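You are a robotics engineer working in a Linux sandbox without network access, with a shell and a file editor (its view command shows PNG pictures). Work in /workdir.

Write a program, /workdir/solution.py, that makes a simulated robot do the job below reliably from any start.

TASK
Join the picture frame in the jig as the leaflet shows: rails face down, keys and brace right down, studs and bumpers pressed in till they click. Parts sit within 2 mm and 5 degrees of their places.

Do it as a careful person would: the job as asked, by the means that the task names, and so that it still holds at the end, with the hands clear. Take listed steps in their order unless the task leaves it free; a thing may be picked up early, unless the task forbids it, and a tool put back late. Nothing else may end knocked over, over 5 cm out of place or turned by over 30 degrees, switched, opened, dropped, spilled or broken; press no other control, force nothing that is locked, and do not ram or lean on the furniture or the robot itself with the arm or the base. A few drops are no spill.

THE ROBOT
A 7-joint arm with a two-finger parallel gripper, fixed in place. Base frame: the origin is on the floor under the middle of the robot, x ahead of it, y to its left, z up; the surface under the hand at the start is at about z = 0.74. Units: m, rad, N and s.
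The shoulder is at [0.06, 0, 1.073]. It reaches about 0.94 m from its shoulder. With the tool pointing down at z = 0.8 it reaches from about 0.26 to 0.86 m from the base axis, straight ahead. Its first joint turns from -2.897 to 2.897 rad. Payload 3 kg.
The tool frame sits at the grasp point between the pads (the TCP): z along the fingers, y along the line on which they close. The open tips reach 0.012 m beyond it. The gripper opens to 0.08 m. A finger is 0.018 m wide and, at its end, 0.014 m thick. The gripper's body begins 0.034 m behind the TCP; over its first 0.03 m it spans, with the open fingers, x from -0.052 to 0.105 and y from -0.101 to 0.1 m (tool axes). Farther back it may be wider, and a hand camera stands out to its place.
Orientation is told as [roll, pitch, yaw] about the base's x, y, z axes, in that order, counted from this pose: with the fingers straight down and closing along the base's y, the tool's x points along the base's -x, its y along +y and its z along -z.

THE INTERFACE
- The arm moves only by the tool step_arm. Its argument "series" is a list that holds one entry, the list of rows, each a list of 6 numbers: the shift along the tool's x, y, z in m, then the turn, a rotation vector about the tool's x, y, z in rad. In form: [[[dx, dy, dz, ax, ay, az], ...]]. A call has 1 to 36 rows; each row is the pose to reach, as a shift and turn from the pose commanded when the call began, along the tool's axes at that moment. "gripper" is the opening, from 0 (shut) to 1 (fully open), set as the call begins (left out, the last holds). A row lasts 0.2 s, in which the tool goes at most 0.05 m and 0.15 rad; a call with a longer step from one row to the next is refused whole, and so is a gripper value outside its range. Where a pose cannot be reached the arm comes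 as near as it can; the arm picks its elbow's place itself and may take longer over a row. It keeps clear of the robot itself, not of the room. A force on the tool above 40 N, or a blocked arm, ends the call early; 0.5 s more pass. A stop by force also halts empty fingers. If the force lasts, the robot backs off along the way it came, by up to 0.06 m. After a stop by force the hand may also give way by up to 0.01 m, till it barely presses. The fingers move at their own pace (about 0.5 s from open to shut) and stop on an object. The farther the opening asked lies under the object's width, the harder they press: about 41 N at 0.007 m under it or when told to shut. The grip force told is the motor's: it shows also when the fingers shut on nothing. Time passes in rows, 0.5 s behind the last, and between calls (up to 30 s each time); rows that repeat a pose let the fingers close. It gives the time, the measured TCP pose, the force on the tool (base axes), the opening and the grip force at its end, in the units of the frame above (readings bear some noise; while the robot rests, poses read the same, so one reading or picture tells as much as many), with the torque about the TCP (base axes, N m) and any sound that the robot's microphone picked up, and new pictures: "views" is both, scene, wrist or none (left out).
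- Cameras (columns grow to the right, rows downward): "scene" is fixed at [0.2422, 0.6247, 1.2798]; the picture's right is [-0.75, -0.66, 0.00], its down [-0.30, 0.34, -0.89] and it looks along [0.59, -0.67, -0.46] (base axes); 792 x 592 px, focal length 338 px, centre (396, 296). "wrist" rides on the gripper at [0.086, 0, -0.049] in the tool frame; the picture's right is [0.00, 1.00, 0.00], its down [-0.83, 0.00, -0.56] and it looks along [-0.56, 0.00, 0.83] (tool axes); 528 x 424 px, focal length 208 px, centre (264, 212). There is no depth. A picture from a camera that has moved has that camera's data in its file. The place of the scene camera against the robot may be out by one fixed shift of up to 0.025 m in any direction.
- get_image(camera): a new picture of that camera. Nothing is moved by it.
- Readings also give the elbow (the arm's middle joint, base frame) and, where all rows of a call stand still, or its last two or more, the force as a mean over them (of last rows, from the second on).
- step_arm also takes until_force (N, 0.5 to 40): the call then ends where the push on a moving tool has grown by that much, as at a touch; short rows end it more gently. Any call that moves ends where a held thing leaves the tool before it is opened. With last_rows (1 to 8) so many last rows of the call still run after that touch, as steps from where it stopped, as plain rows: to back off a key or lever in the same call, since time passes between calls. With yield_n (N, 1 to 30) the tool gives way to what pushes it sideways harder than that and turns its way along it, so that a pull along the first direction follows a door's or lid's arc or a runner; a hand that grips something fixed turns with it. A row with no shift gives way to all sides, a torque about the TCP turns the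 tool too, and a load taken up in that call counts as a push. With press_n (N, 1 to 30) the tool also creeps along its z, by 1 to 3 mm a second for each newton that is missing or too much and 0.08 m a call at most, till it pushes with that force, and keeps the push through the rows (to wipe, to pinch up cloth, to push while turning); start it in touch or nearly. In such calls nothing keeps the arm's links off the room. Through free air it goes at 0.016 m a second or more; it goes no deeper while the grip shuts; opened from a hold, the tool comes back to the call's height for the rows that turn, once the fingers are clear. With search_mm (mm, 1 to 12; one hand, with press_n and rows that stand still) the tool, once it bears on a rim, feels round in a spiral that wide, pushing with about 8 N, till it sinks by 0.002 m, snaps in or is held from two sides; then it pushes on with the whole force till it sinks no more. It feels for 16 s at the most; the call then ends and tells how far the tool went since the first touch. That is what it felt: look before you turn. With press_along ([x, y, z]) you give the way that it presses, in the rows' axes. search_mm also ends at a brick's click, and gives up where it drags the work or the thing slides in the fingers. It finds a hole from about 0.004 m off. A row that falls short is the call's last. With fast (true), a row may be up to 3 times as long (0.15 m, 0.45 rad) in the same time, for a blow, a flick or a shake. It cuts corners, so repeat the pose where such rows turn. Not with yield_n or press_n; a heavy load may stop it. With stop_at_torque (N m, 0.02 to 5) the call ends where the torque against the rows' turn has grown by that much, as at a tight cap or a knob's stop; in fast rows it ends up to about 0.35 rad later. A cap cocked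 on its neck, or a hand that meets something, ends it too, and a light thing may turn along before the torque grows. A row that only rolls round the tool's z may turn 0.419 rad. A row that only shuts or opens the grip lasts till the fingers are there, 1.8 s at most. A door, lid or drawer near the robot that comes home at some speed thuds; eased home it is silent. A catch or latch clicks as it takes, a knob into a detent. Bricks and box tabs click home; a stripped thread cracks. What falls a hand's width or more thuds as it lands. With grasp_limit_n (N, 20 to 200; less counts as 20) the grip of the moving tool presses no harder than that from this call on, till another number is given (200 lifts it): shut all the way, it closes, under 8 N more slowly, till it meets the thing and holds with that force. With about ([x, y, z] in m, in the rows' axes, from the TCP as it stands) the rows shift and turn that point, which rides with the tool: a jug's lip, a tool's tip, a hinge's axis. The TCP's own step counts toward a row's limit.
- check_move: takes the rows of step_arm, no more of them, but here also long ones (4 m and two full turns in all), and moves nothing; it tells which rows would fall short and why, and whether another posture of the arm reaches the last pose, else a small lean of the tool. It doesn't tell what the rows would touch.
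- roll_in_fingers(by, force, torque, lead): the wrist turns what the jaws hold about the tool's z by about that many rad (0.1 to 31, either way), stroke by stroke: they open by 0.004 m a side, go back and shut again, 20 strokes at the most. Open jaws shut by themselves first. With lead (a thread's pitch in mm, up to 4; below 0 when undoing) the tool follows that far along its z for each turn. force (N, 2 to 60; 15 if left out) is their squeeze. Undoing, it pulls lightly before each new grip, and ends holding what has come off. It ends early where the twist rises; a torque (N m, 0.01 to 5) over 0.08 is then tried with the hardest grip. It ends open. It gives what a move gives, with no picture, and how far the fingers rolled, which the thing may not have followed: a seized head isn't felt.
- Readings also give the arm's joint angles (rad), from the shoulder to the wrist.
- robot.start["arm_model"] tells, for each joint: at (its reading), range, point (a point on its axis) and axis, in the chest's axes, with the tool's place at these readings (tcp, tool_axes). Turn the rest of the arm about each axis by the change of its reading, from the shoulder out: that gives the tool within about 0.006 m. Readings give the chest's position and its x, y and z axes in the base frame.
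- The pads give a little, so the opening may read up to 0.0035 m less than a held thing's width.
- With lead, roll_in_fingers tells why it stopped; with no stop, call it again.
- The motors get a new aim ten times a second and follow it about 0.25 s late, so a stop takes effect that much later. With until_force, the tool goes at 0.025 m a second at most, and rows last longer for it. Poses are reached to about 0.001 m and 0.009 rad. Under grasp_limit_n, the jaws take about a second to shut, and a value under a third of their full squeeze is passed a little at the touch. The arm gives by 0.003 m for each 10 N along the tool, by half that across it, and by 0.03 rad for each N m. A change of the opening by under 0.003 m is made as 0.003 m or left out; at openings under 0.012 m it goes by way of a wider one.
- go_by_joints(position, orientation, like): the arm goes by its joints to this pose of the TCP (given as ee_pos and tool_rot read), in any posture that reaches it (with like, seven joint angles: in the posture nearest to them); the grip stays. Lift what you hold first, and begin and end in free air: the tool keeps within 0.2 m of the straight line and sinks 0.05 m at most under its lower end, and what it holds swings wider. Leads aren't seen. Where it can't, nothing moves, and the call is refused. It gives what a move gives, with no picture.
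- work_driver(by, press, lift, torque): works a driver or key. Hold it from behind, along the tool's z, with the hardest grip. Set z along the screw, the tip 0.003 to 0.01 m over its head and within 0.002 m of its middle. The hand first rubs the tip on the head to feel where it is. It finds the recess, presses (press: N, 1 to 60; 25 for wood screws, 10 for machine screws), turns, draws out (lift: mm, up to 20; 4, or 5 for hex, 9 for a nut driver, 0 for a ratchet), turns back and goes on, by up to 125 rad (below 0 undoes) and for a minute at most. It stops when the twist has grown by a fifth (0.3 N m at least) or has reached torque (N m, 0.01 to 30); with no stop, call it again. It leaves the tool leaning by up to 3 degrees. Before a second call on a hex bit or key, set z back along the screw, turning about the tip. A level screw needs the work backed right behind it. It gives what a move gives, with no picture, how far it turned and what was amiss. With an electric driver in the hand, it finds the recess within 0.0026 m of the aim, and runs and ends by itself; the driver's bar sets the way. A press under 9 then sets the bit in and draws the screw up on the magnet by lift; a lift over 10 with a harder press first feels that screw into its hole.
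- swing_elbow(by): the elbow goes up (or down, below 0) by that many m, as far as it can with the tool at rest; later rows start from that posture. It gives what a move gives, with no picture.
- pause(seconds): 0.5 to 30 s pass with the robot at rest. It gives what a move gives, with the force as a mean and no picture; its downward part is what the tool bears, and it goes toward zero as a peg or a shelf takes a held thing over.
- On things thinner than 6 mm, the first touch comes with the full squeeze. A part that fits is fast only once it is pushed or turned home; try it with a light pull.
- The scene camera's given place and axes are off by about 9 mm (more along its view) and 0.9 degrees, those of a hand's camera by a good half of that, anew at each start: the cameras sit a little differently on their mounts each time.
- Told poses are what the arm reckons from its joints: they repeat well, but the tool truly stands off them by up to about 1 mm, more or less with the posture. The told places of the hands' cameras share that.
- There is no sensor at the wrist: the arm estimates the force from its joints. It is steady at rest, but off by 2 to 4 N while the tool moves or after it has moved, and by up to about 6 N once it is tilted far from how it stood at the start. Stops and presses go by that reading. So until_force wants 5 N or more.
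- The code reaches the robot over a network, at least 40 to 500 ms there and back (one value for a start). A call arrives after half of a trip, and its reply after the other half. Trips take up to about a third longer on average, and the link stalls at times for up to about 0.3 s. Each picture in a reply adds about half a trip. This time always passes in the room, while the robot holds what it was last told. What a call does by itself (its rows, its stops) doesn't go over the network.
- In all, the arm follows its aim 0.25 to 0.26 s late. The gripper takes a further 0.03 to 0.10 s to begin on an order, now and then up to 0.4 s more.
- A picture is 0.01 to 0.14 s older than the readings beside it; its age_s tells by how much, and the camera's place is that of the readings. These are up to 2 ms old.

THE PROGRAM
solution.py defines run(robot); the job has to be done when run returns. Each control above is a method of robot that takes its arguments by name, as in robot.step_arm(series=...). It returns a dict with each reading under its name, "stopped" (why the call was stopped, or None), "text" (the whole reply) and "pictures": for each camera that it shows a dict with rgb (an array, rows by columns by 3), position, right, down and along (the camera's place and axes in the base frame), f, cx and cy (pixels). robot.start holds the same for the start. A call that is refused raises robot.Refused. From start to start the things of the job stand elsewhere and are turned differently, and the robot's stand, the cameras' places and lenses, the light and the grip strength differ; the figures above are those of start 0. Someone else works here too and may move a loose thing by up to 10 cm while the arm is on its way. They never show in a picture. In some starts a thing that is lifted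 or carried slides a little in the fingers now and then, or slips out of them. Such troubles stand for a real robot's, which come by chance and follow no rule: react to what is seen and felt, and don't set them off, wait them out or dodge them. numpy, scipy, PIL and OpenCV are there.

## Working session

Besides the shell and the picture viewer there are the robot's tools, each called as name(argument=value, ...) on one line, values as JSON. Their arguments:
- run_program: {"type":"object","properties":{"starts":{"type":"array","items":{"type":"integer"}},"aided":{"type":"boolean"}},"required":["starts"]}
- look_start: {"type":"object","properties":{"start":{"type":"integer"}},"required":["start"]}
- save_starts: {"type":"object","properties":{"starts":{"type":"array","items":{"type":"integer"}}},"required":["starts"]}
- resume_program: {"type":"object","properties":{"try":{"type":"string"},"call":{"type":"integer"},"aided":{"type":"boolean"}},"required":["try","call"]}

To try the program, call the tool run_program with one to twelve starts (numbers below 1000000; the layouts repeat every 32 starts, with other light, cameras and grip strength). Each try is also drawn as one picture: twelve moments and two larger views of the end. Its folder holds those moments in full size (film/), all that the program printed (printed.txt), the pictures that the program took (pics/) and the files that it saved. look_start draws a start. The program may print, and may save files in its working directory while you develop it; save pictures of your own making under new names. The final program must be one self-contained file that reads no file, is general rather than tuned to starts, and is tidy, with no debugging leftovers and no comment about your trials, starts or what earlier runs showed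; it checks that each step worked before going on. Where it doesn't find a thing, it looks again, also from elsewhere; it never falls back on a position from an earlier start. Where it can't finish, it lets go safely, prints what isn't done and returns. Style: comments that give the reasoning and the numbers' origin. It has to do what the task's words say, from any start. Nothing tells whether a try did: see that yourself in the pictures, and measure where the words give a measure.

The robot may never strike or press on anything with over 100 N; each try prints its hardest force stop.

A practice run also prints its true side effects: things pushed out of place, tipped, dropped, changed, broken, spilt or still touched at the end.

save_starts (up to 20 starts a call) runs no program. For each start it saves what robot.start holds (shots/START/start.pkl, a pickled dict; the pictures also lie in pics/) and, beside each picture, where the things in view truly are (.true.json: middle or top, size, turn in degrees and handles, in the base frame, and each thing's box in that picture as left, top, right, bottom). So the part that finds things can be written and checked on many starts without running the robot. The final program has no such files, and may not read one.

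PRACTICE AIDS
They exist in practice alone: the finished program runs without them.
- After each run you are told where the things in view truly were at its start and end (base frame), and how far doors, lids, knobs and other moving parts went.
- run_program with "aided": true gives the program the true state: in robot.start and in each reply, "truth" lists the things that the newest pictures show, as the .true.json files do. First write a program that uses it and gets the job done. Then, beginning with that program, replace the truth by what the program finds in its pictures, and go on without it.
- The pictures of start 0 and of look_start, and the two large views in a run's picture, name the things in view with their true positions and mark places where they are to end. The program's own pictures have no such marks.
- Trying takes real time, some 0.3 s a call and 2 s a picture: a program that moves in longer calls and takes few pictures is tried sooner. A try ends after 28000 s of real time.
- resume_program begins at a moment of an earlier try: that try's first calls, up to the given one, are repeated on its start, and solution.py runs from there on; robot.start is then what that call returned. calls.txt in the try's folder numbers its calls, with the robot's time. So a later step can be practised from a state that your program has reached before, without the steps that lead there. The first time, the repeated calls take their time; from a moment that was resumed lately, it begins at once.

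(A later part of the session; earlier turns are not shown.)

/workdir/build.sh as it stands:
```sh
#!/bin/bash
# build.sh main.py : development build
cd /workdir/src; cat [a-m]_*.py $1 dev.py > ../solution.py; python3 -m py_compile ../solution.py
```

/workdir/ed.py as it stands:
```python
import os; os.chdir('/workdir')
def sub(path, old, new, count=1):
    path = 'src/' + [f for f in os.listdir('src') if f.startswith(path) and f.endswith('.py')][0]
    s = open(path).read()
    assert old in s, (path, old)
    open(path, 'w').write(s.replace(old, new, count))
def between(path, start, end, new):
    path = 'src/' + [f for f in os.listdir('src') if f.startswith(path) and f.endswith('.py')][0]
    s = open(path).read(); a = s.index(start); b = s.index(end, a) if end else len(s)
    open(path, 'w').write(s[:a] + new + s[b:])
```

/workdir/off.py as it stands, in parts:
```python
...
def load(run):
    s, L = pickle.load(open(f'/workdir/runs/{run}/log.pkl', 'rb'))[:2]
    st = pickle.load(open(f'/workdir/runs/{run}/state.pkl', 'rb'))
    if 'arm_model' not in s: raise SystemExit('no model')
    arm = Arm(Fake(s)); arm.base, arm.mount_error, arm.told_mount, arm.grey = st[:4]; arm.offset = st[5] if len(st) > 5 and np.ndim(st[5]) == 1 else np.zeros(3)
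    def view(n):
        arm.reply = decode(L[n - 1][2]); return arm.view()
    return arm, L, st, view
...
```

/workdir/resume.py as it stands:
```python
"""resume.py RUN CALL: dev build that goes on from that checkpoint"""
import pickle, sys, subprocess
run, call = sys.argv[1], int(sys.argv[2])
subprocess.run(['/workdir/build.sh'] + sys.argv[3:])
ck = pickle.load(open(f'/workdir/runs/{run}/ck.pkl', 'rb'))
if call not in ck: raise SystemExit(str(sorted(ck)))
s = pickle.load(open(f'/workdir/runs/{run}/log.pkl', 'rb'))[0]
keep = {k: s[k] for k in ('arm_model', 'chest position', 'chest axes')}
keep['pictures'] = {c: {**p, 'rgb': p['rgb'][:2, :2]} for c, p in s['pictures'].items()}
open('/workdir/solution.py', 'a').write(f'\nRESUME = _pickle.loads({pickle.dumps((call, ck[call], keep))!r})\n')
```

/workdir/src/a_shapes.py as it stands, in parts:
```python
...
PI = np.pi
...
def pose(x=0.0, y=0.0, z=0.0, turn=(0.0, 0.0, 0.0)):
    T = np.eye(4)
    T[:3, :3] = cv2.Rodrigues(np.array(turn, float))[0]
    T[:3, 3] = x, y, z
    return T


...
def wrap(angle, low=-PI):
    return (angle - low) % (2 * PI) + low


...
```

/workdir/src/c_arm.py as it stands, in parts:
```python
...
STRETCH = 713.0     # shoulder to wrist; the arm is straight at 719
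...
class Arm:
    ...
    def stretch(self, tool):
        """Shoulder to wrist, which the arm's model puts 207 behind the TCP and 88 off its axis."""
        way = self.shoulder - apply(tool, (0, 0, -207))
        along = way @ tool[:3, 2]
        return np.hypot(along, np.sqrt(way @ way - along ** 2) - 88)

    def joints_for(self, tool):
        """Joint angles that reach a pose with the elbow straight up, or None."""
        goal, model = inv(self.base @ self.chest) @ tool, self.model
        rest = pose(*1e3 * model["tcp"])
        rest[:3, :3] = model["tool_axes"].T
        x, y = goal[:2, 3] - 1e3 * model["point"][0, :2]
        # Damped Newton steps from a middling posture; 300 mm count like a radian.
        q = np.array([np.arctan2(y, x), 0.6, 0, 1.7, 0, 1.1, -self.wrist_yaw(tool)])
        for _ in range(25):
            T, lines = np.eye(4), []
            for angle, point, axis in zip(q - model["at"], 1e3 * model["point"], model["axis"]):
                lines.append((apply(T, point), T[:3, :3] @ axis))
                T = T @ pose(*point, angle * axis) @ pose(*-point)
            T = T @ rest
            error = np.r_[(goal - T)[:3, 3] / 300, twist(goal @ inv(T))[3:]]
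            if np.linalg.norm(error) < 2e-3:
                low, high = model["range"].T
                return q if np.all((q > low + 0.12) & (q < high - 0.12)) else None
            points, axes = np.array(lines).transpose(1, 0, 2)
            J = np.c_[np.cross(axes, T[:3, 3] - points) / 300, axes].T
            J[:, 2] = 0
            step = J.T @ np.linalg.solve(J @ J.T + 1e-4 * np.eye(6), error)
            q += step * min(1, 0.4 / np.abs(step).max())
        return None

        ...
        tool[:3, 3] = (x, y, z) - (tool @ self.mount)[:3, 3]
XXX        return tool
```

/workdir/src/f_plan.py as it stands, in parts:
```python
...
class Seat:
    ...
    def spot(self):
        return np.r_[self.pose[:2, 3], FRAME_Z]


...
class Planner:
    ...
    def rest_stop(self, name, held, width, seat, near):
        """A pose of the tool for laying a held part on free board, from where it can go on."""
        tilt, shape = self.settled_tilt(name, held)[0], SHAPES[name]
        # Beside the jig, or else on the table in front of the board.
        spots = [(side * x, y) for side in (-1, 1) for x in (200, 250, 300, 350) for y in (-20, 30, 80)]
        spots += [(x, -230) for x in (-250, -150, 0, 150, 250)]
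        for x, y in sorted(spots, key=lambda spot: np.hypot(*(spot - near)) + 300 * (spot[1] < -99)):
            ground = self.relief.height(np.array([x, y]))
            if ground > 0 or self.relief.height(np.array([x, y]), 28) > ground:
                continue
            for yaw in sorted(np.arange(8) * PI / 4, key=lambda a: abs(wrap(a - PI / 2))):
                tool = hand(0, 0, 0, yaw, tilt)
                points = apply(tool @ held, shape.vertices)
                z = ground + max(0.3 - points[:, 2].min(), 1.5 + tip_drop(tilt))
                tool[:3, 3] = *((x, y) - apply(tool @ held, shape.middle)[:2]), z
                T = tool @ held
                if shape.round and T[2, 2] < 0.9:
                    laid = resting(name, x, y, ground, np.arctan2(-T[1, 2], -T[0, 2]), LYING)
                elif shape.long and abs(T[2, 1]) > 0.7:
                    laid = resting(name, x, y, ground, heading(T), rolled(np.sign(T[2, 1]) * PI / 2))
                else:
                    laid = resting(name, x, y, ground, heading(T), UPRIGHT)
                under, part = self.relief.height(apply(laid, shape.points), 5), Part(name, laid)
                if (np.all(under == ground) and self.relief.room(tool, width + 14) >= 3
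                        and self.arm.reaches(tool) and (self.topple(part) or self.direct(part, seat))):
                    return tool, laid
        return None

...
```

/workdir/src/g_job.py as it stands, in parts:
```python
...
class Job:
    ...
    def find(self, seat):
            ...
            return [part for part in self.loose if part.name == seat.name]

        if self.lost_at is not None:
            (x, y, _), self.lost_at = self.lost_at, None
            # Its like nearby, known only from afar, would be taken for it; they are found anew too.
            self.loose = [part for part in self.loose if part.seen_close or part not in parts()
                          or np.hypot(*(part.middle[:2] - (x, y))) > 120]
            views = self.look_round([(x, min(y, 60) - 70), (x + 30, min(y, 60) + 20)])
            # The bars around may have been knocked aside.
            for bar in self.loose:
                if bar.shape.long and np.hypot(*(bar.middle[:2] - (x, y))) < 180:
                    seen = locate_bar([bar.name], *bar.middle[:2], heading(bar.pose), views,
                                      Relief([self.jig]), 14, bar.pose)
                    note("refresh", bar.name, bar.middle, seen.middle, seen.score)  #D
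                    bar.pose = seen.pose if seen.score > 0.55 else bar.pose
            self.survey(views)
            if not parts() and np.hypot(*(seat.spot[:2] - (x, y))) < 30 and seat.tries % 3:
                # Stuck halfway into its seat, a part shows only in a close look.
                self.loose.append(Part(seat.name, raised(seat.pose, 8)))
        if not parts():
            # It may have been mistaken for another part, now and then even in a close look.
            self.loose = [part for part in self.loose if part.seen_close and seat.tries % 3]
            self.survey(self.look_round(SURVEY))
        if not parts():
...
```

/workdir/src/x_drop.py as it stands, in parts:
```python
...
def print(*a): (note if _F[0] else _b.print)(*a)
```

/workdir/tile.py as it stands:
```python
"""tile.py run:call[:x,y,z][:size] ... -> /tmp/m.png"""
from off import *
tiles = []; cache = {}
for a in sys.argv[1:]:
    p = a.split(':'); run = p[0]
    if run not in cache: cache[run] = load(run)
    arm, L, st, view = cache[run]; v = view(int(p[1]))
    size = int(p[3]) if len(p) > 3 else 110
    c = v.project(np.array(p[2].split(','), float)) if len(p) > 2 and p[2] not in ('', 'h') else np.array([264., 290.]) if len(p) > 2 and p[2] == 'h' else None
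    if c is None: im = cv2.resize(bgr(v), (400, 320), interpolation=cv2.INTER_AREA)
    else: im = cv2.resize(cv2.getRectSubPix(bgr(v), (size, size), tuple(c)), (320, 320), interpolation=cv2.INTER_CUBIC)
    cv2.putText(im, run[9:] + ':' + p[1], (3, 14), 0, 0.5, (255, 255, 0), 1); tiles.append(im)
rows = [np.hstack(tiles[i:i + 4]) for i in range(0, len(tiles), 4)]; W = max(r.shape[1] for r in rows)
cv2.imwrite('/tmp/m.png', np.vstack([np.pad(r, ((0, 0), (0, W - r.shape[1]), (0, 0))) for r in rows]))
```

```bash
cd /workdir && python3 - <<'E'
from ed import *
sub('c_', "XXX        return tool", "        return self.within_reach(tool, STRETCH - 14)")
sub('c_', '''    def joints_for(self, tool):
''', '''    def within_reach(self, tool, limit):
        """A pose drawn toward the robot till the arm's stretch is within a limit."""
        bearing = self.bearing(tool[:3, 3])
        for _ in range(20):
            excess = self.stretch(tool) - limit
            if excess > 0.5:
                tool = pose(-excess * np.cos(bearing), -excess * np.sin(bearing)) @ tool
        return tool

    def joints_for(self, tool):
''')
sub('f_', '''        for x, y in sorted(spots, key=lambda spot: np.hypot(*(spot - near)) + 300 * (spot[1] < -99)):
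''', '''        spots.sort(key=lambda spot: np.hypot(*(spot - near)) + 300 * (spot[1] < -99))
        # What has failed a few times would fail again, so then other spots and headings come first.
        change = seat.tries // 4
        for x, y in np.roll(spots, -change, 0):
''')
sub('f_', "key=lambda a: abs(wrap(a - PI / 2))):", "key=lambda a: abs(wrap(a - (1 + change) * PI / 2))):")
E
sed -i 's/            if excess > 0.5:\n//' src/c_arm.py; python3 - <<'E'
from ed import *
sub('c_', '''            if excess > 0.5:
                tool = pose(-excess * np.cos(bearing), -excess * np.sin(bearing)) @ tool
''', '''            if excess < 0.5:
                break
            tool = pose(-excess * np.cos(bearing), -excess * np.sin(bearing)) @ tool
''')
E
python3 resume.py 034_start144 254
```

```text
(no output)
```

resume_program(try="034_start144", call=254, aided=false)

```text
start 144: the program ran to its end; ended at 709 s after 72 calls; force stops 0; side effects: none; picture: runs/035_start144/film.png
truly, at the start (base frame, m): bottom rail middle [0.215, 0.81, 0.759], turned 45.0 degrees; plain rail middle [0.268, 0.757, 0.759], turned 45.0 degrees; short rail middle [0.349, 0.733, 0.759], turned 45.0 degrees; short rail middle [0.671, 0.425, 0.759], turned 45.0 degrees; dovetail key middle [0.689, 0.174, 0.768], turned -45.0 degrees; dovetail key middle [0.725, 0.209, 0.768], turned -45.0 degrees; dovetail key middle [0.76, 0.244, 0.768], turned -45.0 degrees; dovetail key middle [0.795, 0.28, 0.768], turned -45.0 degrees; pine brace middle [0.735, 0.361, 0.756], turned -45.0 degrees; hanging stud middle [0.548, 0.248, 0.757], turned 66.0 degrees; rubber bumper middle [0.194, 0.569, 0.75], turned -113.0 degrees; hanging stud middle [0.646, 0.156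, 0.757], turned 176.0 degrees; rubber bumper middle [0.277, 0.502, 0.75], turned 39.0 degrees; corner jig middle [0.484, 0.513, 0.759], turned -45.0 degrees; green work board middle [0.498, 0.527, 0.751], turned -45.0 degrees
truly, at the end (base frame, m): bottom rail middle [0.436, 0.464, 0.771], turned -45.0 degrees; plain rail middle [0.534, 0.562, 0.771], turned 135.0 degrees; short rail middle [0.415, 0.583, 0.771], turned -135.0 degrees; short rail middle [0.555, 0.443, 0.771], turned 45.0 degrees; dovetail key middle [0.506, 0.394, 0.775], turned 1.0 degrees; dovetail key middle [0.366, 0.534, 0.775], turned -92.0 degrees; dovetail key middle [0.464, 0.632, 0.775], turned 0.0 degrees; dovetail key middle [0.604, 0.491, 0.775], turned -91.0 degrees; pine brace middle [0.484, 0.512, 0.775], turned -45.0 degrees; hanging stud middle [0.413, 0.584, 0.786], turned 128.0 degrees; rubber bumper middle [0.478, 0.418, 0.784], turned -144.0 degrees; hanging stud middle [0.556, 0.441, 0.786], turned -58.0 degrees; rubber bumper middle [0.39, 0.506, 0.784], turned 24.0 degrees; corner jig middle [0.484, 0.513, 0.759], turned -45.0 degrees; green work board middle [0.498, 0.527, 0.751], turned -45.0 degrees; joining leaflet middle [0.689, 0.718, 0.873], turned -45.0 degrees
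```

```bash
cd /workdir && grep -E "hold |lay down|out of reach|MISHAP|run 2[0-9]|run 3[0-9]" runs/035_start144/notes.txt | cut -c1-150 | head -14; grep -B8 -A12 "MISHAP the plain rail does not sit" runs/034_start142/notes.txt | grep -v "  fit" | cut -c1-150; ./build.sh
```

```text
#254 lay down stud True [258.45  30.    16.97] -74.13 -29.79
#255   run 24 [282.1  -10.37  46.  ] -> [281.64 -10.49  47.03] [-0.80 3.00 -0.70] 15.00 {}  []
#262 hold stud direct [-5.82 -0.    6.25] yaw -73.81 tilt 45.26 open 29.60 cost 3.12
#263 hold stud direct [-5.95 -0.    6.38] yaw -74.37 tilt 45.26 open 29.60 cost 2.99
#264 hold stud direct [-5.95 -0.    6.38] yaw -74.05 tilt 45.26 open 29.60 cost 3.19
#270   run 29 [47.32 -0.42 65.39] -> [47.69 -1.06 66.69] [-0.80 1.20 -0.30] 14.60 {}  []
#282 hold bumper direct [-0. -0.  3.] yaw 23.51 tilt 0.00 open 31.78 cost 0.82
#283 hold bumper direct [-0.  0.  3.] yaw 23.52 tilt 0.00 open 31.78 cost 0.82
#284 hold bumper direct [-0.  0.  3.] yaw 23.52 tilt 0.00 open 31.78 cost 0.82
#301 hold bumper direct [-0.  0.  3.] yaw 13.43 tilt 0.00 open 31.78 cost 0.81
#302 hold bumper direct [-0.  0.  3.] yaw 13.42 tilt 0.00 open 31.78 cost 0.81
#303 hold bumper direct [-0.  0.  3.] yaw 13.43 tilt 0.00 open 31.78 cost 0.81
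#56   run 10 [-0.01 71.89 47.88] -> [ 0.09 71.69 47.78] [-1.50 1.30 15.40] 0.00 {'press_n': 15}  []
#56 pressed 15 2.78 [-1.50 1.30 15.40] False
#57   run 10 [ 0.09 71.69 47.78] -> [ 0.19 71.79 47.68] [-5.20 2.00 30.80] 0.00 {'press_n': 30}  []
#57 pressed 30 2.68 [-5.20 2.00 30.80] False
#58   run 6 [ 0.19 71.79 77.68] -> [-0.52 68.5  61.18] [2.10 -0.30 0.80] 0.00 {}  []
#59   run 5 [  0.74 154.2   82.14] -> [  0.65 154.5   82.46] [1.20 -1.10 0.50] 79.90 {'gripper': 1.0}  []
#59   jig [0.79 0.29] 0.47 0.98 42
#59 SEATED plain rail [-1.4  -0.49  0.01] [-0.    0.   -0.03] 0.25
#59 MISHAP the plain rail does not sit right 
#59 checkpoint
#60   run 3 [  0.74 154.2   82.14] -> [  0.75 154.8   81.66] [1.90 -0.90 1.70] 79.90 {'gripper': 1.0}  []
#60 SEATED plain rail [-1.46 -0.55  0.01] [0.   0.   0.01] 0.23
#61   run 6 [  0.74  65.29 198.28] -> [  0.81  64.82 198.39] [1.90 -0.20 2.30] 79.90 {'gripper': 1.0}  []
#62   run 5 [ 30.74 155.29 198.28] -> [ 30.4  154.46 197.98] [1.10 -1.60 1.80] 79.90 {'gripper': 1.0}  []
```

run_program(starts=[146,147,148,149,150,151,152,153,154,155,156,157], aided=false)

```text
start 146: the program ran to its end; ended at 815 s after 334 calls; force stops 0; side effects: none; picture: runs/036_start146/film.png
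truly, at the start (base frame, m): bottom rail middle [0.693, 0.273, 0.759], turned -9.0 degrees; plain rail middle [0.675, 0.196, 0.759], turned 0.0 degrees; short rail middle [0.715, 0.121, 0.759], turned 0.0 degrees; short rail middle [0.725, -0.324, 0.759], turned 0.0 degrees; dovetail key middle [0.56, -0.515, 0.768], turned -90.0 degrees; dovetail key middle [0.61, -0.515, 0.768], turned -90.0 degrees; dovetail key middle [0.66, -0.515, 0.768], turned -90.0 degrees; dovetail key middle [0.71, -0.515, 0.768], turned -90.0 degrees; pine brace middle [0.725, -0.415, 0.756], turned -90.0 degrees; hanging stud middle [0.489, -0.29, 0.748], turned 152.0 degrees; rubber bumper middle [0.482, 0.08, 0.75], turned 72.0 degrees; hanging stud middle [0.585, -0.423, 0.757], turned 42.0 degrees; rubber bumper middle [0.569, 0.055, 0.759], turned -120.0 degrees
truly, at the end (base frame, m): bottom rail middle [0.586, -0.13, 0.771], turned -90.0 degrees; plain rail middle [0.724, -0.13, 0.771], turned 90.0 degrees; short rail middle [0.656, -0.031, 0.771], turned 180.0 degrees; short rail middle [0.655, -0.229, 0.771], turned 0.0 degrees; dovetail key middle [0.586, -0.229, 0.775], turned -44.0 degrees; dovetail key middle [0.587, -0.031, 0.775], turned -135.0 degrees; dovetail key middle [0.725, -0.031, 0.775], turned -45.0 degrees; dovetail key middle [0.724, -0.229, 0.775], turned 43.0 degrees; pine brace middle [0.655, -0.13, 0.775], turned -90.0 degrees; hanging stud middle [0.656, -0.029, 0.786], turned 52.0 degrees; rubber bumper middle [0.584, -0.192, 0.784], turned 42.0 degrees; hanging stud middle [0.655, -0.232, 0.786], turned -98.0 degrees; rubber bumper middle [0.584, -0.068, 0.784], turned 165.0 degrees; corner jig middle [0.655, -0.13, 0.759], turned -90.0 degrees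; green work board middle [0.675, -0.13, 0.751], turned -90.0 degrees; joining leaflet middle [0.945, -0.13, 0.873], turned -90.0 degrees
Trying again: the part slipped out of the fingers.
Trying again: the bottom rail is not where it was.
Trying again: the bottom rail is not where it was.
Trying again: what looked like a bottom rail is a plain rail.
Trying again: the bottom rail is not where it was.
Trying again: the bottom rail is not where it was.

start 147: the program ran to its end; ended at 701 s after 304 calls; force stops 0; side effects: none; picture: runs/036_start147/film.png
truly, at the start (base frame, m): bottom rail middle [0.675, 0.471, 0.759], turned 0.0 degrees; plain rail middle [0.675, 0.396, 0.759], turned 0.0 degrees; short rail middle [0.715, 0.321, 0.759], turned 0.0 degrees; short rail middle [0.725, -0.124, 0.759], turned 0.0 degrees; dovetail key middle [0.56, -0.315, 0.768], turned -90.0 degrees; dovetail key middle [0.61, -0.315, 0.768], turned -90.0 degrees; dovetail key middle [0.66, -0.315, 0.768], turned -90.0 degrees; dovetail key middle [0.71, -0.315, 0.768], turned -90.0 degrees; pine brace middle [0.756, -0.213, 0.756], turned 134.0 degrees; hanging stud middle [0.529, -0.142, 0.757], turned -10.0 degrees; rubber bumper middle [0.506, 0.3, 0.75], turned 99.0 degrees; hanging stud middle [0.569, -0.229, 0.757], turned -148.0 degrees; rubber bumper middle [0.485, 0.253, 0.75], turned -52.0 degrees; corner jig middle [0.655, 0.07, 0.759], turned -90.0 degrees; green work board middle [0.675, 0.07, 0.751], turned -90.0 degrees
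truly, at the end (base frame, m): bottom rail middle [0.587, 0.07, 0.771], turned -90.0 degrees; plain rail middle [0.725, 0.07, 0.771], turned 90.0 degrees; short rail middle [0.656, 0.169, 0.771], turned 180.0 degrees; short rail middle [0.656, -0.029, 0.771], turned 0.0 degrees; dovetail key middle [0.587, -0.029, 0.775], turned -45.0 degrees; dovetail key middle [0.587, 0.169, 0.775], turned -135.0 degrees; dovetail key middle [0.725, 0.169, 0.775], turned -45.0 degrees; dovetail key middle [0.725, -0.029, 0.775], turned -135.0 degrees; pine brace middle [0.656, 0.07, 0.775], turned 90.0 degrees; hanging stud middle [0.656, 0.171, 0.786], turned -24.0 degrees; rubber bumper middle [0.584, 0.008, 0.784], turned 69.0 degrees; hanging stud middle [0.656, -0.032, 0.786], turned -52.0 degrees; rubber bumper middle [0.584, 0.132, 0.784], turned -67.0 degrees; corner jig middle [0.655, 0.07, 0.759], turned -90.0 degrees; green work board middle [0.675, 0.07, 0.751], turned -90.0 degrees; joining leaflet middle [0.945, 0.07, 0.873], turned -90.0 degrees

start 148: the program ran to its end; ended at 666 s after 322 calls; force stops 0; side effects: none; picture: runs/036_start148/film.png
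truly, at the start (base frame, m): bottom rail middle [0.212, 0.77, 0.759], turned -159.0 degrees; plain rail middle [0.303, 0.722, 0.759], turned 45.0 degrees; short rail middle [0.384, 0.697, 0.759], turned 45.0 degrees; short rail middle [0.706, 0.39, 0.759], turned 45.0 degrees; dovetail key middle [0.725, 0.138, 0.768], turned -45.0 degrees; dovetail key middle [0.76, 0.174, 0.768], turned -45.0 degrees; dovetail key middle [0.795, 0.209, 0.768], turned -45.0 degrees; dovetail key middle [0.831, 0.244, 0.768], turned -45.0 degrees; pine brace middle [0.771, 0.326, 0.756], turned -45.0 degrees; hanging stud middle [0.498, 0.242, 0.748], turned 129.0 degrees; rubber bumper middle [0.249, 0.574, 0.759], turned 154.0 degrees; hanging stud middle [0.622, 0.194, 0.757], turned 172.0 degrees; rubber bumper middle [0.271, 0.474, 0.75], turned -108.0 degrees
truly, at the end (base frame, m): bottom rail middle [0.47, 0.429, 0.771], turned -45.0 degrees; plain rail middle [0.568, 0.527, 0.771], turned 135.0 degrees; short rail middle [0.449, 0.548, 0.771], turned -135.0 degrees; short rail middle [0.59, 0.408, 0.771], turned 45.0 degrees; dovetail key middle [0.541, 0.359, 0.775], turned 1.0 degrees; dovetail key middle [0.4, 0.499, 0.775], turned -90.0 degrees; dovetail key middle [0.498, 0.597, 0.775], turned 1.0 degrees; dovetail key middle [0.638, 0.457, 0.775], turned -90.0 degrees; pine brace middle [0.519, 0.478, 0.775], turned -45.0 degrees; hanging stud middle [0.447, 0.55, 0.786], turned 126.0 degrees; rubber bumper middle [0.513, 0.384, 0.784], turned 170.0 degrees; hanging stud middle [0.591, 0.406, 0.786], turned -54.0 degrees; rubber bumper middle [0.425, 0.471, 0.784], turned 90.0 degrees; corner jig middle [0.52, 0.478, 0.759], turned -45.0 degrees; green work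 board middle [0.534, 0.492, 0.751], turned -45.0 degrees; joining leaflet middle [0.724, 0.682, 0.873], turned -45.0 degrees

start 149: the program ran to its end; ended at 719 s after 312 calls; force stops 0; side effects: none; picture: runs/036_start149/film.png
truly, at the start (base frame, m): bottom rail middle [0.629, 0.443, 0.759], turned -157.0 degrees; plain rail middle [0.625, 0.346, 0.759], turned 0.0 degrees; short rail middle [0.665, 0.271, 0.759], turned 0.0 degrees; short rail middle [0.675, -0.174, 0.759], turned 0.0 degrees; dovetail key middle [0.51, -0.365, 0.768], turned -90.0 degrees; dovetail key middle [0.56, -0.365, 0.768], turned -90.0 degrees; dovetail key middle [0.61, -0.365, 0.768], turned -90.0 degrees; dovetail key middle [0.66, -0.365, 0.768], turned -90.0 degrees; pine brace middle [0.675, -0.265, 0.756], turned -90.0 degrees; hanging stud middle [0.408, -0.239, 0.748], turned -42.0 degrees; rubber bumper middle [0.48, 0.298, 0.758], turned -84.0 degrees; hanging stud middle [0.426, -0.311, 0.748], turned -125.0 degrees; rubber bumper middle [0.432, 0.246, 0.75], turned 115.0 degrees; corner jig middle [0.605, 0.02, 0.759], turned -90.0 degrees; green work board middle [0.625, 0.02, 0.751], turned -90.0 degrees
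truly, at the end (base frame, m): bottom rail middle [0.537, 0.021, 0.771], turned -90.0 degrees; plain rail middle [0.675, 0.02, 0.771], turned 90.0 degrees; short rail middle [0.606, 0.119, 0.771], turned 180.0 degrees; short rail middle [0.605, -0.079, 0.771], turned 0.0 degrees; dovetail key middle [0.537, 0.12, 0.775], turned -135.0 degrees; dovetail key middle [0.537, -0.079, 0.775], turned -46.0 degrees; dovetail key middle [0.675, 0.119, 0.775], turned -44.0 degrees; dovetail key middle [0.675, -0.079, 0.775], turned -135.0 degrees; pine brace middle [0.606, 0.021, 0.775], turned -90.0 degrees; hanging stud middle [0.606, 0.122, 0.786], turned 69.0 degrees; rubber bumper middle [0.534, -0.041, 0.784], turned 136.0 degrees; hanging stud middle [0.605, -0.082, 0.786], turned -101.0 degrees; rubber bumper middle [0.534, 0.083, 0.784], turned 100.0 degrees; corner jig middle [0.605, 0.02, 0.759], turned -90.0 degrees; green work board middle [0.625, 0.02, 0.751], turned -90.0 degrees; joining leaflet middle [0.895, 0.02, 0.873], turned -90.0 degrees
Trying again: the brace is not where it was.

start 150: the program ran to its end; ended at 651 s after 308 calls; force stops 0; side effects: none; picture: runs/036_start150/film.png
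truly, at the start (base frame, m): bottom rail middle [0.675, 0.321, 0.759], turned 0.0 degrees; plain rail middle [0.675, 0.246, 0.759], turned 0.0 degrees; short rail middle [0.715, 0.171, 0.759], turned 0.0 degrees; short rail middle [0.725, -0.274, 0.759], turned 0.0 degrees; dovetail key middle [0.56, -0.465, 0.768], turned -90.0 degrees; dovetail key middle [0.61, -0.465, 0.768], turned -90.0 degrees; dovetail key middle [0.66, -0.465, 0.768], turned -90.0 degrees; dovetail key middle [0.71, -0.465, 0.768], turned -90.0 degrees; pine brace middle [0.725, -0.365, 0.756], turned -90.0 degrees; hanging stud middle [0.486, -0.305, 0.748], turned -149.0 degrees; rubber bumper middle [0.538, 0.094, 0.759], turned 5.0 degrees; hanging stud middle [0.522, -0.448, 0.757], turned 65.0 degrees; rubber bumper middle [0.502, 0.037, 0.75], turned -106.0 degrees
truly, at the end (base frame, m): bottom rail middle [0.586, -0.08, 0.771], turned -90.0 degrees; plain rail middle [0.725, -0.079, 0.771], turned 90.0 degrees; short rail middle [0.655, 0.019, 0.771], turned 180.0 degrees; short rail middle [0.655, -0.178, 0.771], turned 0.0 degrees; dovetail key middle [0.586, 0.02, 0.775], turned -135.0 degrees; dovetail key middle [0.586, -0.178, 0.775], turned -42.0 degrees; dovetail key middle [0.724, 0.02, 0.775], turned -45.0 degrees; dovetail key middle [0.725, -0.178, 0.775], turned 45.0 degrees; pine brace middle [0.655, -0.079, 0.775], turned -90.0 degrees; hanging stud middle [0.655, 0.022, 0.786], turned -5.0 degrees; rubber bumper middle [0.583, -0.142, 0.784], turned -25.0 degrees; hanging stud middle [0.655, -0.181, 0.786], turned -95.0 degrees; rubber bumper middle [0.584, -0.018, 0.784], turned -106.0 degrees; corner jig middle [0.655, -0.08, 0.759], turned -90.0 degrees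; green work board middle [0.675, -0.08, 0.751], turned -90.0 degrees; joining leaflet middle [0.945, -0.08, 0.873], turned -90.0 degrees

start 151: the program ran to its end; ended at 633 s after 305 calls; force stops 0; side effects: none; picture: runs/036_start151/film.png
truly, at the start (base frame, m): bottom rail middle [0.652, 0.41, 0.759], turned -14.0 degrees; plain rail middle [0.649, 0.295, 0.759], turned -10.0 degrees; short rail middle [0.715, 0.221, 0.759], turned 0.0 degrees; short rail middle [0.73, -0.234, 0.759], turned -9.0 degrees; dovetail key middle [0.66, -0.415, 0.768], turned -90.0 degrees; dovetail key middle [0.71, -0.415, 0.768], turned -90.0 degrees; pine brace middle [0.725, -0.315, 0.756], turned -90.0 degrees; hanging stud middle [0.493, -0.251, 0.748], turned -171.0 degrees; rubber bumper middle [0.471, 0.251, 0.75], turned -25.0 degrees; rubber bumper middle [0.528, 0.159, 0.759], turned 59.0 degrees; corner jig middle [0.655, -0.03, 0.759], turned -90.0 degrees; green work board middle [0.675, -0.03, 0.751], turned -90.0 degrees; joining leaflet middle [0.945, -0.03, 0.873], turned -90.0 degrees
truly, at the end (base frame, m): bottom rail middle [0.586, -0.03, 0.771], turned -90.0 degrees; plain rail middle [0.725, -0.03, 0.771], turned 90.0 degrees; short rail middle [0.656, 0.069, 0.771], turned -180.0 degrees; short rail middle [0.655, -0.129, 0.771], turned 0.0 degrees; dovetail key middle [0.586, -0.13, 0.775], turned -44.0 degrees; dovetail key middle [0.587, 0.069, 0.775], turned -136.0 degrees; dovetail key middle [0.725, 0.069, 0.775], turned -45.0 degrees; dovetail key middle [0.724, -0.129, 0.775], turned -136.0 degrees; pine brace middle [0.655, -0.03, 0.775], turned -90.0 degrees; hanging stud middle [0.656, 0.071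, 0.786], turned 124.0 degrees; rubber bumper middle [0.584, -0.092, 0.784], turned -70.0 degrees; hanging stud middle [0.655, -0.132, 0.786], turned -54.0 degrees; rubber bumper middle [0.584, 0.032, 0.784], turned 45.0 degrees; corner jig middle [0.655, -0.03, 0.759], turned -90.0 degrees; green work board middle [0.675, -0.03, 0.751], turned -90.0 degrees; joining leaflet middle [0.945, -0.03, 0.873], turned -90.0 degrees

start 152: the program ran to its end; ended at 627 s after 293 calls; force stops 1, the hardest at 40 N; side effects: none; picture: runs/036_start152/film.png
truly, at the start (base frame, m): bottom rail middle [0.658, 0.404, 0.759], turned 148.0 degrees; plain rail middle [0.675, 0.296, 0.759], turned 0.0 degrees; short rail middle [0.715, 0.221, 0.759], turned 0.0 degrees; short rail middle [0.725, -0.224, 0.759], turned 0.0 degrees; dovetail key middle [0.56, -0.415, 0.768], turned -90.0 degrees; dovetail key middle [0.61, -0.415, 0.768], turned -90.0 degrees; dovetail key middle [0.66, -0.415, 0.768], turned -90.0 degrees; dovetail key middle [0.71, -0.415, 0.768], turned -90.0 degrees; pine brace middle [0.799, -0.319, 0.756], turned -53.0 degrees; hanging stud middle [0.534, -0.266, 0.757], turned 106.0 degrees; rubber bumper middle [0.537, 0.276, 0.759], turned -165.0 degrees; hanging stud middle [0.572, -0.326, 0.757], turned -56.0 degrees; rubber bumper middle [0.572, 0.136, 0.759], turned 175.0 degrees; corner jig middle [0.655, -0.03, 0.759], turned -90.0 degrees
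truly, at the end (base frame, m): bottom rail middle [0.586, -0.031, 0.771], turned -90.0 degrees; plain rail middle [0.725, -0.03, 0.771], turned 90.0 degrees; short rail middle [0.655, 0.069, 0.771], turned -180.0 degrees; short rail middle [0.655, -0.13, 0.771], turned 0.0 degrees; dovetail key middle [0.586, -0.13, 0.775], turned -44.0 degrees; dovetail key middle [0.586, 0.068, 0.775], turned -135.0 degrees; dovetail key middle [0.724, 0.069, 0.775], turned -42.0 degrees; dovetail key middle [0.724, -0.129, 0.775], turned -134.0 degrees; pine brace middle [0.655, -0.03, 0.775], turned 90.0 degrees; hanging stud middle [0.655, 0.071, 0.786], turned 70.0 degrees; rubber bumper middle [0.584, -0.093, 0.784], turned 97.0 degrees; hanging stud middle [0.655, -0.132, 0.786], turned -65.0 degrees; rubber bumper middle [0.584, 0.031, 0.784], turned 130.0 degrees; corner jig middle [0.655, -0.03, 0.759], turned -90.0 degrees; green work board middle [0.675, -0.03, 0.751], turned -90.0 degrees; joining leaflet middle [0.945, -0.03, 0.873], turned -90.0 degrees

start 153: the program ran to its end; ended at 712 s after 337 calls; force stops 0; side effects: none; picture: runs/036_start153/film.png
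truly, at the start (base frame, m): bottom rail middle [0.675, 0.371, 0.759], turned 0.0 degrees; plain rail middle [0.675, 0.296, 0.759], turned 0.0 degrees; short rail middle [0.715, 0.221, 0.759], turned 0.0 degrees; short rail middle [0.725, -0.224, 0.759], turned 0.0 degrees; dovetail key middle [0.56, -0.415, 0.768], turned -90.0 degrees; dovetail key middle [0.61, -0.415, 0.768], turned -90.0 degrees; dovetail key middle [0.66, -0.415, 0.768], turned -90.0 degrees; dovetail key middle [0.71, -0.415, 0.768], turned -90.0 degrees; pine brace middle [0.725, -0.315, 0.756], turned -90.0 degrees; hanging stud middle [0.527, -0.198, 0.757], turned 179.0 degrees; rubber bumper middle [0.511, 0.262, 0.759], turned -157.0 degrees; hanging stud middle [0.458, -0.29, 0.748], turned 114.0 degrees; rubber bumper middle [0.506, 0.111, 0.75], turned 92.0 degrees
truly, at the end (base frame, m): bottom rail middle [0.586, -0.031, 0.771], turned -90.0 degrees; plain rail middle [0.725, -0.03, 0.771], turned 90.0 degrees; short rail middle [0.655, 0.069, 0.771], turned -180.0 degrees; short rail middle [0.655, -0.129, 0.771], turned 0.0 degrees; dovetail key middle [0.586, -0.129, 0.775], turned -42.0 degrees; dovetail key middle [0.586, 0.068, 0.775], turned -137.0 degrees; dovetail key middle [0.724, 0.069, 0.775], turned -44.0 degrees; dovetail key middle [0.724, -0.129, 0.775], turned -134.0 degrees; pine brace middle [0.655, -0.03, 0.775], turned -90.0 degrees; hanging stud middle [0.655, 0.071, 0.786], turned 68.0 degrees; rubber bumper middle [0.583, -0.093, 0.784], turned 172.0 degrees; hanging stud middle [0.655, -0.132, 0.786], turned -80.0 degrees; rubber bumper middle [0.583, 0.031, 0.784], turned 77.0 degrees; corner jig middle [0.655, -0.03, 0.759], turned -90.0 degrees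; green work board middle [0.675, -0.03, 0.751], turned -90.0 degrees; joining leaflet middle [0.947, -0.055, 0.873], turned -89.0 degrees
Trying again: the part slipped out of the fingers.
Trying again: the part slipped out of the fingers.

start 154: the program ran to its end; ended at 687 s after 311 calls; force stops 0; side effects: none; picture: runs/036_start154/film.png
truly, at the start (base frame, m): bottom rail middle [0.343, 0.701, 0.759], turned -132.0 degrees; plain rail middle [0.374, 0.651, 0.759], turned 45.0 degrees; short rail middle [0.455, 0.626, 0.759], turned 45.0 degrees; short rail middle [0.777, 0.319, 0.759], turned 45.0 degrees; dovetail key middle [0.795, 0.067, 0.768], turned -45.0 degrees; dovetail key middle [0.831, 0.103, 0.768], turned -45.0 degrees; dovetail key middle [0.866, 0.138, 0.768], turned -45.0 degrees; dovetail key middle [0.902, 0.173, 0.768], turned -45.0 degrees; pine brace middle [0.841, 0.255, 0.756], turned -45.0 degrees; hanging stud middle [0.524, 0.22, 0.748], turned -18.0 degrees; rubber bumper middle [0.279, 0.522, 0.759], turned -72.0 degrees; hanging stud middle [0.66, 0.113, 0.748], turned -148.0 degrees; rubber bumper middle [0.322, 0.489, 0.759], turned 118.0 degrees
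truly, at the end (base frame, m): bottom rail middle [0.542, 0.358, 0.771], turned -45.0 degrees; plain rail middle [0.64, 0.456, 0.771], turned 135.0 degrees; short rail middle [0.521, 0.477, 0.771], turned -135.0 degrees; short rail middle [0.66, 0.337, 0.771], turned 45.0 degrees; dovetail key middle [0.611, 0.288, 0.775], turned 2.0 degrees; dovetail key middle [0.472, 0.428, 0.775], turned -91.0 degrees; dovetail key middle [0.57, 0.526, 0.775], turned 0.0 degrees; dovetail key middle [0.709, 0.386, 0.775], turned -90.0 degrees; pine brace middle [0.591, 0.407, 0.775], turned 135.0 degrees; hanging stud middle [0.519, 0.479, 0.786], turned 129.0 degrees; rubber bumper middle [0.584, 0.312, 0.784], turned -103.0 degrees; hanging stud middle [0.662, 0.335, 0.786], turned -51.0 degrees; rubber bumper middle [0.496, 0.4, 0.784], turned 118.0 degrees; corner jig middle [0.591, 0.407, 0.759], turned -45.0 degrees; green work board middle [0.605, 0.421, 0.751], turned -45.0 degrees; joining leaflet middle [0.795, 0.611, 0.873], turned -45.0 degrees
Trying again: the bottom rail is not where it was.

start 155: the program ran to its end; ended at 662 s after 315 calls; force stops 0; side effects: none; picture: runs/036_start155/film.png
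truly, at the start (base frame, m): bottom rail middle [0.689, 0.324, 0.759], turned -168.0 degrees; plain rail middle [0.675, 0.246, 0.759], turned 0.0 degrees; short rail middle [0.715, 0.171, 0.759], turned 0.0 degrees; short rail middle [0.725, -0.274, 0.759], turned 0.0 degrees; dovetail key middle [0.56, -0.465, 0.768], turned -90.0 degrees; dovetail key middle [0.61, -0.465, 0.768], turned -90.0 degrees; dovetail key middle [0.66, -0.465, 0.768], turned -90.0 degrees; dovetail key middle [0.71, -0.465, 0.768], turned -90.0 degrees; pine brace middle [0.783, -0.396, 0.756], turned 157.0 degrees; hanging stud middle [0.534, -0.34, 0.757], turned 8.0 degrees; rubber bumper middle [0.48, 0.187, 0.75], turned -135.0 degrees; hanging stud middle [0.54, -0.375, 0.757], turned 125.0 degrees; rubber bumper middle [0.494, 0.093, 0.75], turned 23.0 degrees; corner jig middle [0.655, -0.08, 0.759], turned -90.0 degrees
truly, at the end (base frame, m): bottom rail middle [0.586, -0.08, 0.771], turned -90.0 degrees; plain rail middle [0.724, -0.08, 0.771], turned 90.0 degrees; short rail middle [0.655, 0.019, 0.771], turned 180.0 degrees; short rail middle [0.655, -0.179, 0.771], turned 0.0 degrees; dovetail key middle [0.586, -0.179, 0.775], turned -44.0 degrees; dovetail key middle [0.586, 0.019, 0.775], turned -135.0 degrees; dovetail key middle [0.724, 0.019, 0.775], turned -45.0 degrees; dovetail key middle [0.724, -0.179, 0.775], turned 45.0 degrees; pine brace middle [0.655, -0.08, 0.775], turned 90.0 degrees; hanging stud middle [0.655, 0.021, 0.786], turned 45.0 degrees; rubber bumper middle [0.583, -0.142, 0.784], turned 179.0 degrees; hanging stud middle [0.655, -0.182, 0.786], turned -68.0 degrees; rubber bumper middle [0.583, -0.018, 0.784], turned 8.0 degrees;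 corner jig middle [0.655, -0.08, 0.759], turned -90.0 degrees; green work board middle [0.675, -0.08, 0.751], turned -90.0 degrees; joining leaflet middle [0.945, -0.08, 0.873], turned -90.0 degrees

start 156: the program ran to its end; ended at 713 s after 307 calls; force stops 0; side effects: none; picture: runs/036_start156/film.png
truly, at the start (base frame, m): bottom rail middle [0.185, 0.784, 0.758], turned 22.0 degrees; plain rail middle [0.303, 0.722, 0.759], turned 45.0 degrees; short rail middle [0.423, 0.708, 0.759], turned 80.0 degrees; short rail middle [0.706, 0.39, 0.759], turned 45.0 degrees; dovetail key middle [0.725, 0.138, 0.768], turned -45.0 degrees; dovetail key middle [0.76, 0.174, 0.768], turned -45.0 degrees; dovetail key middle [0.795, 0.209, 0.768], turned -45.0 degrees; dovetail key middle [0.831, 0.244, 0.768], turned -45.0 degrees; pine brace middle [0.771, 0.326, 0.756], turned -45.0 degrees; hanging stud middle [0.5, 0.215, 0.748], turned 161.0 degrees; rubber bumper middle [0.219, 0.553, 0.75], turned -60.0 degrees; hanging stud middle [0.64, 0.104, 0.748], turned 60.0 degrees; rubber bumper middle [0.242, 0.515, 0.75], turned 174.0 degrees
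truly, at the end (base frame, m): bottom rail middle [0.471, 0.428, 0.771], turned -45.0 degrees; plain rail middle [0.569, 0.526, 0.771], turned 135.0 degrees; short rail middle [0.45, 0.547, 0.771], turned -135.0 degrees; short rail middle [0.59, 0.407, 0.771], turned 45.0 degrees; dovetail key middle [0.401, 0.498, 0.775], turned -90.0 degrees; dovetail key middle [0.541, 0.359, 0.775], turned 2.0 degrees; dovetail key middle [0.499, 0.596, 0.775], turned 3.0 degrees; dovetail key middle [0.639, 0.456, 0.775], turned -92.0 degrees; pine brace middle [0.52, 0.477, 0.775], turned -45.0 degrees; hanging stud middle [0.448, 0.549, 0.786], turned 125.0 degrees; rubber bumper middle [0.513, 0.383, 0.784], turned -89.0 degrees; hanging stud middle [0.592, 0.406, 0.786], turned 17.0 degrees; rubber bumper middle [0.426, 0.47, 0.784], turned 159.0 degrees; corner jig middle [0.52, 0.478, 0.759], turned -45.0 degrees; green work board middle [0.534, 0.492, 0.751], turned -45.0 degrees; joining leaflet middle [0.715, 0.694, 0.873], turned -45.0 degrees
Trying again: the part slipped out of the fingers.

start 157: the program ran to its end; ended at 753 s after 334 calls; force stops 0; side effects: none; picture: runs/036_start157/film.png
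truly, at the start (base frame, m): bottom rail middle [0.675, 0.271, 0.759], turned 0.0 degrees; plain rail middle [0.675, 0.196, 0.759], turned 0.0 degrees; short rail middle [0.715, 0.121, 0.759], turned 0.0 degrees; short rail middle [0.725, -0.324, 0.759], turned 0.0 degrees; dovetail key middle [0.56, -0.515, 0.768], turned -90.0 degrees; dovetail key middle [0.61, -0.515, 0.768], turned -90.0 degrees; dovetail key middle [0.66, -0.515, 0.768], turned -90.0 degrees; dovetail key middle [0.71, -0.515, 0.768], turned -90.0 degrees; pine brace middle [0.766, -0.43, 0.756], turned 131.0 degrees; hanging stud middle [0.535, -0.392, 0.757], turned -139.0 degrees; rubber bumper middle [0.532, 0.149, 0.759], turned 59.0 degrees; hanging stud middle [0.55, -0.464, 0.757], turned -61.0 degrees; rubber bumper middle [0.5, 0.079, 0.75], turned 104.0 degrees
truly, at the end (base frame, m): bottom rail middle [0.586, -0.13, 0.771], turned -90.0 degrees; plain rail middle [0.725, -0.13, 0.771], turned 90.0 degrees; short rail middle [0.655, -0.031, 0.771], turned 180.0 degrees; short rail middle [0.655, -0.229, 0.771], turned 0.0 degrees; dovetail key middle [0.586, -0.031, 0.775], turned -136.0 degrees; dovetail key middle [0.586, -0.229, 0.775], turned -44.0 degrees; dovetail key middle [0.724, -0.03, 0.775], turned -45.0 degrees; dovetail key middle [0.724, -0.229, 0.775], turned 42.0 degrees; pine brace middle [0.655, -0.13, 0.775], turned 90.0 degrees; hanging stud middle [0.655, -0.028, 0.786], turned -23.0 degrees; rubber bumper middle [0.584, -0.192, 0.784], turned 59.0 degrees; hanging stud middle [0.655, -0.231, 0.786], turned -96.0 degrees; rubber bumper middle [0.584, -0.068, 0.784], turned 90.0 degrees; corner jig middle [0.655, -0.13, 0.759], turned -90.0 degrees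; green work board middle [0.675, -0.13, 0.751], turned -90.0 degrees; joining leaflet middle [0.952, -0.14, 0.873], turned -90.0 degrees
```

```bash
cd /workdir && grep -E "relocate|MISHAP|found .*(rail|brace)|refresh|holes" runs/036_start146/notes.txt | awk -F'[# ]' '$2>=22 && $2<=70' | grep -v holes | cut -c1-140 | head -42; python3 tile.py 036_start146:$(grep -m1 "MISHAP the bottom" runs/036_start146/notes.txt | cut -d' ' -f1 | tr -d '#') 036_start146:$(( $(grep -m1 "MISHAP the part" runs/036_start146/notes.txt | cut -d' ' -f1 | tr -d '#') + 3 )) 2>&1 | tail -1
```

```text
#26 MISHAP the part slipped out of the fingers 
#29 refresh plain rail [-323.52   20.73   10.27] [-316.54   29.2    10.44] -0.19
#29 refresh short rail [-248.58   60.6    10.32] [-241.15   48.72   10.57] -0.04
#29 found bottom rail [-273.65   12.88   28.16] -125.72 up -0.73 0.54 True
#30 relocate bottom rail [-273.65   12.88   28.16] -> plain rail [-278.44   14.1    31.12] 51.95 up 1.000 0.34
#30 MISHAP the bottom rail is not where it was 
#32 refresh plain rail [-323.52   20.73   10.27] [-309.61    8.88   10.5 ] -0.24
#32 refresh short rail [-248.58   60.6    10.32] [-236.2    61.27   10.51] -0.02
#32 found bottom rail [-150.72  -31.99   17.52] -92.54 up -0.89 0.56 True
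#33 relocate bottom rail [-150.72  -31.99   17.52] -> plain rail [-149.78  -27.45   15.18] -91.05 up -0.993 0.37
#33 MISHAP the bottom rail is not where it was 
#37 refresh short rail [-248.58   60.6    10.32] [-235.48   54.08   10.49] 0.09
#37 found bottom rail [-235.89   -4.81   26.84] -128.03 up -0.70 0.54 True
#38 relocate bottom rail [-235.89   -4.81   26.84] -> plain rail [-243.39   -4.47   26.79] 50.60 up 0.977 0.48
#38 MISHAP what looked like a bottom rail is a plain rail 
#39 relocate bottom rail [-323.52   20.73   10.27] -> plain rail [-317.83   27.91   30.97] 89.55 up 0.964 -0.31
#39 MISHAP the bottom rail is not where it was 
#41 refresh short rail [-248.58   60.6    10.32] [-237.47   60.64   10.42] -0.07
#41 refresh plain rail [-243.39   -4.47   26.79] [-242.32   -4.1    11.78] 0.80
#41 found bottom rail [-280.3    15.69   17.25] 52.89 up 0.99 0.70 True
#42 relocate bottom rail [-280.3    15.69   17.25] -> bottom rail [-279.73   15.05   13.4 ] 52.88 up 0.993 0.66
#43 relocate bottom rail [-279.73   15.05   13.4 ] -> bottom rail [-280.42   15.33   10.44] 52.60 up 1.000 0.32
#43 MISHAP the bottom rail is not where it was 
#46 refresh plain rail [-242.32   -4.1    11.78] [-243.72   -3.27   10.95] 0.78
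#46 found bottom rail [-340.39   84.91   10.7 ] 54.09 up 1.00 0.83 True
#46 found short rail [-150.35   -0.11   10.96] 89.37 up 1.00 0.78 True
#47 relocate bottom rail [-340.39   84.91   10.7 ] -> bottom rail [-340.09   84.72   10.15] 54.06 up 1.000 0.82
#48 relocate bottom rail [-340.09   84.72   10.15] -> bottom rail [-340.15   84.81   10.37] 54.06 up 1.000 0.82
#65 relocate plain rail [-243.72   -3.27   10.95] -> plain rail [-243.36   -3.39   10.41] 49.12 up 1.000 0.84
#66 relocate plain rail [-243.36   -3.39   10.41] -> plain rail [-243.5    -3.31   10.46] 49.16 up 1.000 0.84
```

View /tmp/m.png

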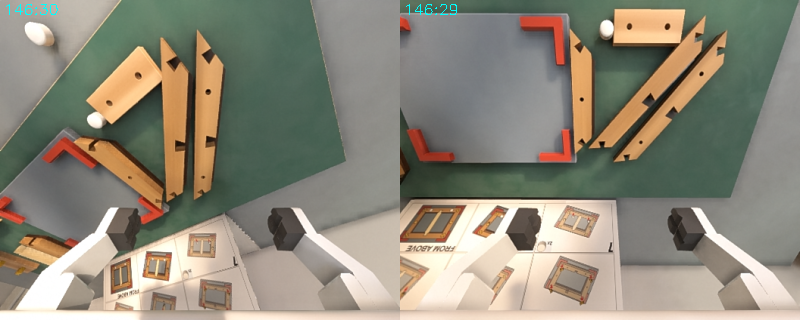

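```bash
cd /workdir && awk -F'[# ]' '$2>=20 && $2<=27' runs/036_start146/notes.txt | grep -v -E "  fit|holes" | cut -c1-190; python3 tile.py 036_start146:20 036_start146:25 2>&1 | tail -1; python3 - <<'E' 2>&1 | tail -5
from off import *
arm, L, st, view = load('036_start146')
print(L[25][2]['text'][:700]); print(np.round(np.array(L[25][1]['series'][0])[[0,1,2,3,4,5,6,-1]], 3).tolist())
E
```

```text
#20   run 5 [-396.94   57.25   51.9 ] -> [-397.06   57.4    51.88] [-0.80 1.00 -1.80] 80.00 {}  []
#20 relocate bottom rail [-400.15   37.5    10.42] -> bottom rail [-400.15   37.54   10.5 ] 80.75 up 1.000 0.82
#20 hold bottom rail direct [20.  0.  1.] yaw -31.41 tilt 0.11 open 41.00 cost 1.43
#21   run 1 [-397.06   57.4    51.88] -> [-397.16   57.4    51.98] [-0.70 0.90 -1.70] 41.00 {'gripper': 0.5125}  []
#22   run 2 [-396.95   57.3    41.91] -> [-396.85   56.81   42.18] [-0.90 1.00 -1.30] 41.00 {}  []
#23   run 9 [-396.95   57.3    21.96] -> [-397.12   57.74   21.68] [-0.70 0.20 1.00] 41.00 {'until_force': 8}  []
#24   run 4 [-397.12   57.74   21.68] -> [-397.12   57.74   21.78] [-1.20 -0.20 2.50] 26.40 {'gripper': 0.0}  []
#24 grip 26.40 27.00 28.70 [-0.4   0.24  0.19 -0.   -0.   -0.  ]
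#25   run 5 [-397.12   57.74   33.78] -> [-397.04   57.42   33.68] [-0.80 -0.30 -2.10] 26.40 {}  []
#25   held [0.77 0.86 0.86] 0
#25 in hand bottom rail 1.00 [ 0.  0. -0.] [-0. -0. -0.] []
#26   run 16 [ 20.4  -71.5   60.81] -> [-192.25   -4.48   56.06] [-0.50 2.20 -1.80] 0.00 {} stopped in row 8: the held thing left the tool; th []
#26 MISHAP the part slipped out of the fingers 
#26 checkpoint
#27   run 1 [-192.25   -4.48   80.  ] -> [-191.88   -4.71   79.76] [0.80 1.40 -2.20] 0.00 {}  []
joints allow a turn about the tool's z of: [1.745, -5.236]
chest position: [-0.0, -0.0, 1.073]
chest axes: [[1.0, -0.0001, 0.0], [0.0001, 1.0, 0.0], [0.0, 0.0, 1.0]]
stopped in row 8: the held thing left the tool; the commanded pose is now the measured one
[[0.0, -0.0, -0.017, -0.0, 0.0, 0.0], [0.005, -0.033, -0.018, -0.0, -0.0, 0.108], [0.009, -0.067, -0.019, -0.0, -0.0, 0.217], [0.014, -0.1, -0.019, -0.001, -0.0, 0.325], [0.019, -0.133, -0.02, -0.001, -0.0, 0.434], [0.023, -0.166, -0.021, -0.001, -0.0, 0.542], [0.028, -0.2, -0.022, -0.001, -0.0, 0.651], [0.06, -0.433, -0.027, -0.002, -0.001, 1.409]]
```

View /tmp/m.png

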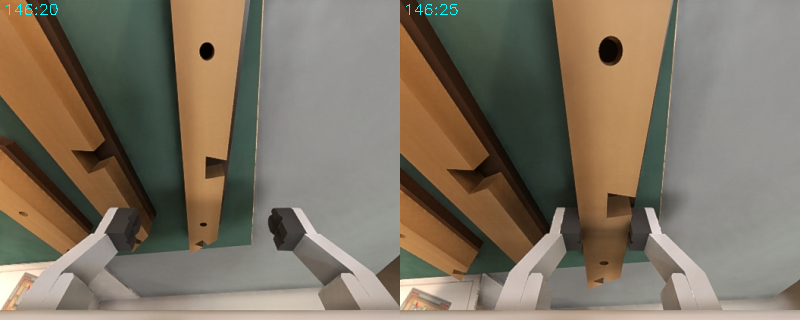

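```bash
cd /workdir && python3 - <<'E'
from ed import *
sub('g_', '''            # The bars around may have been knocked aside.
            for bar in self.loose:
''', '''            # The bars around may have been knocked aside, or so far that they have to be found anew.
            for bar in list(self.loose):
''')
sub('g_', '''                    bar.pose = seen.pose if seen.score > 0.55 else bar.pose
''', '''                    if seen.score > 0.55:
                        bar.pose = seen.pose
                    elif seen.score < 0.25:
                        self.loose.remove(bar)
''')
E
grep -h refresh runs/0{25,26,30,32,34,36}*/notes.txt | awk '{print $NF}' | sort -n | awk '{a[int(($1+1)*10)]++} END {for (k=5;k<20;k++) printf "%.1f:%d ", k/10-1, a[k]; print ""}'; python3 resume.py 036_start146 26
```

```text
-0.5:0 -0.4:0 -0.3:1 -0.2:1 -0.1:3 0.0:1 0.1:0 0.2:0 0.3:0 0.4:0 0.5:0 0.6:1 0.7:13 0.8:27 0.9:0 
```

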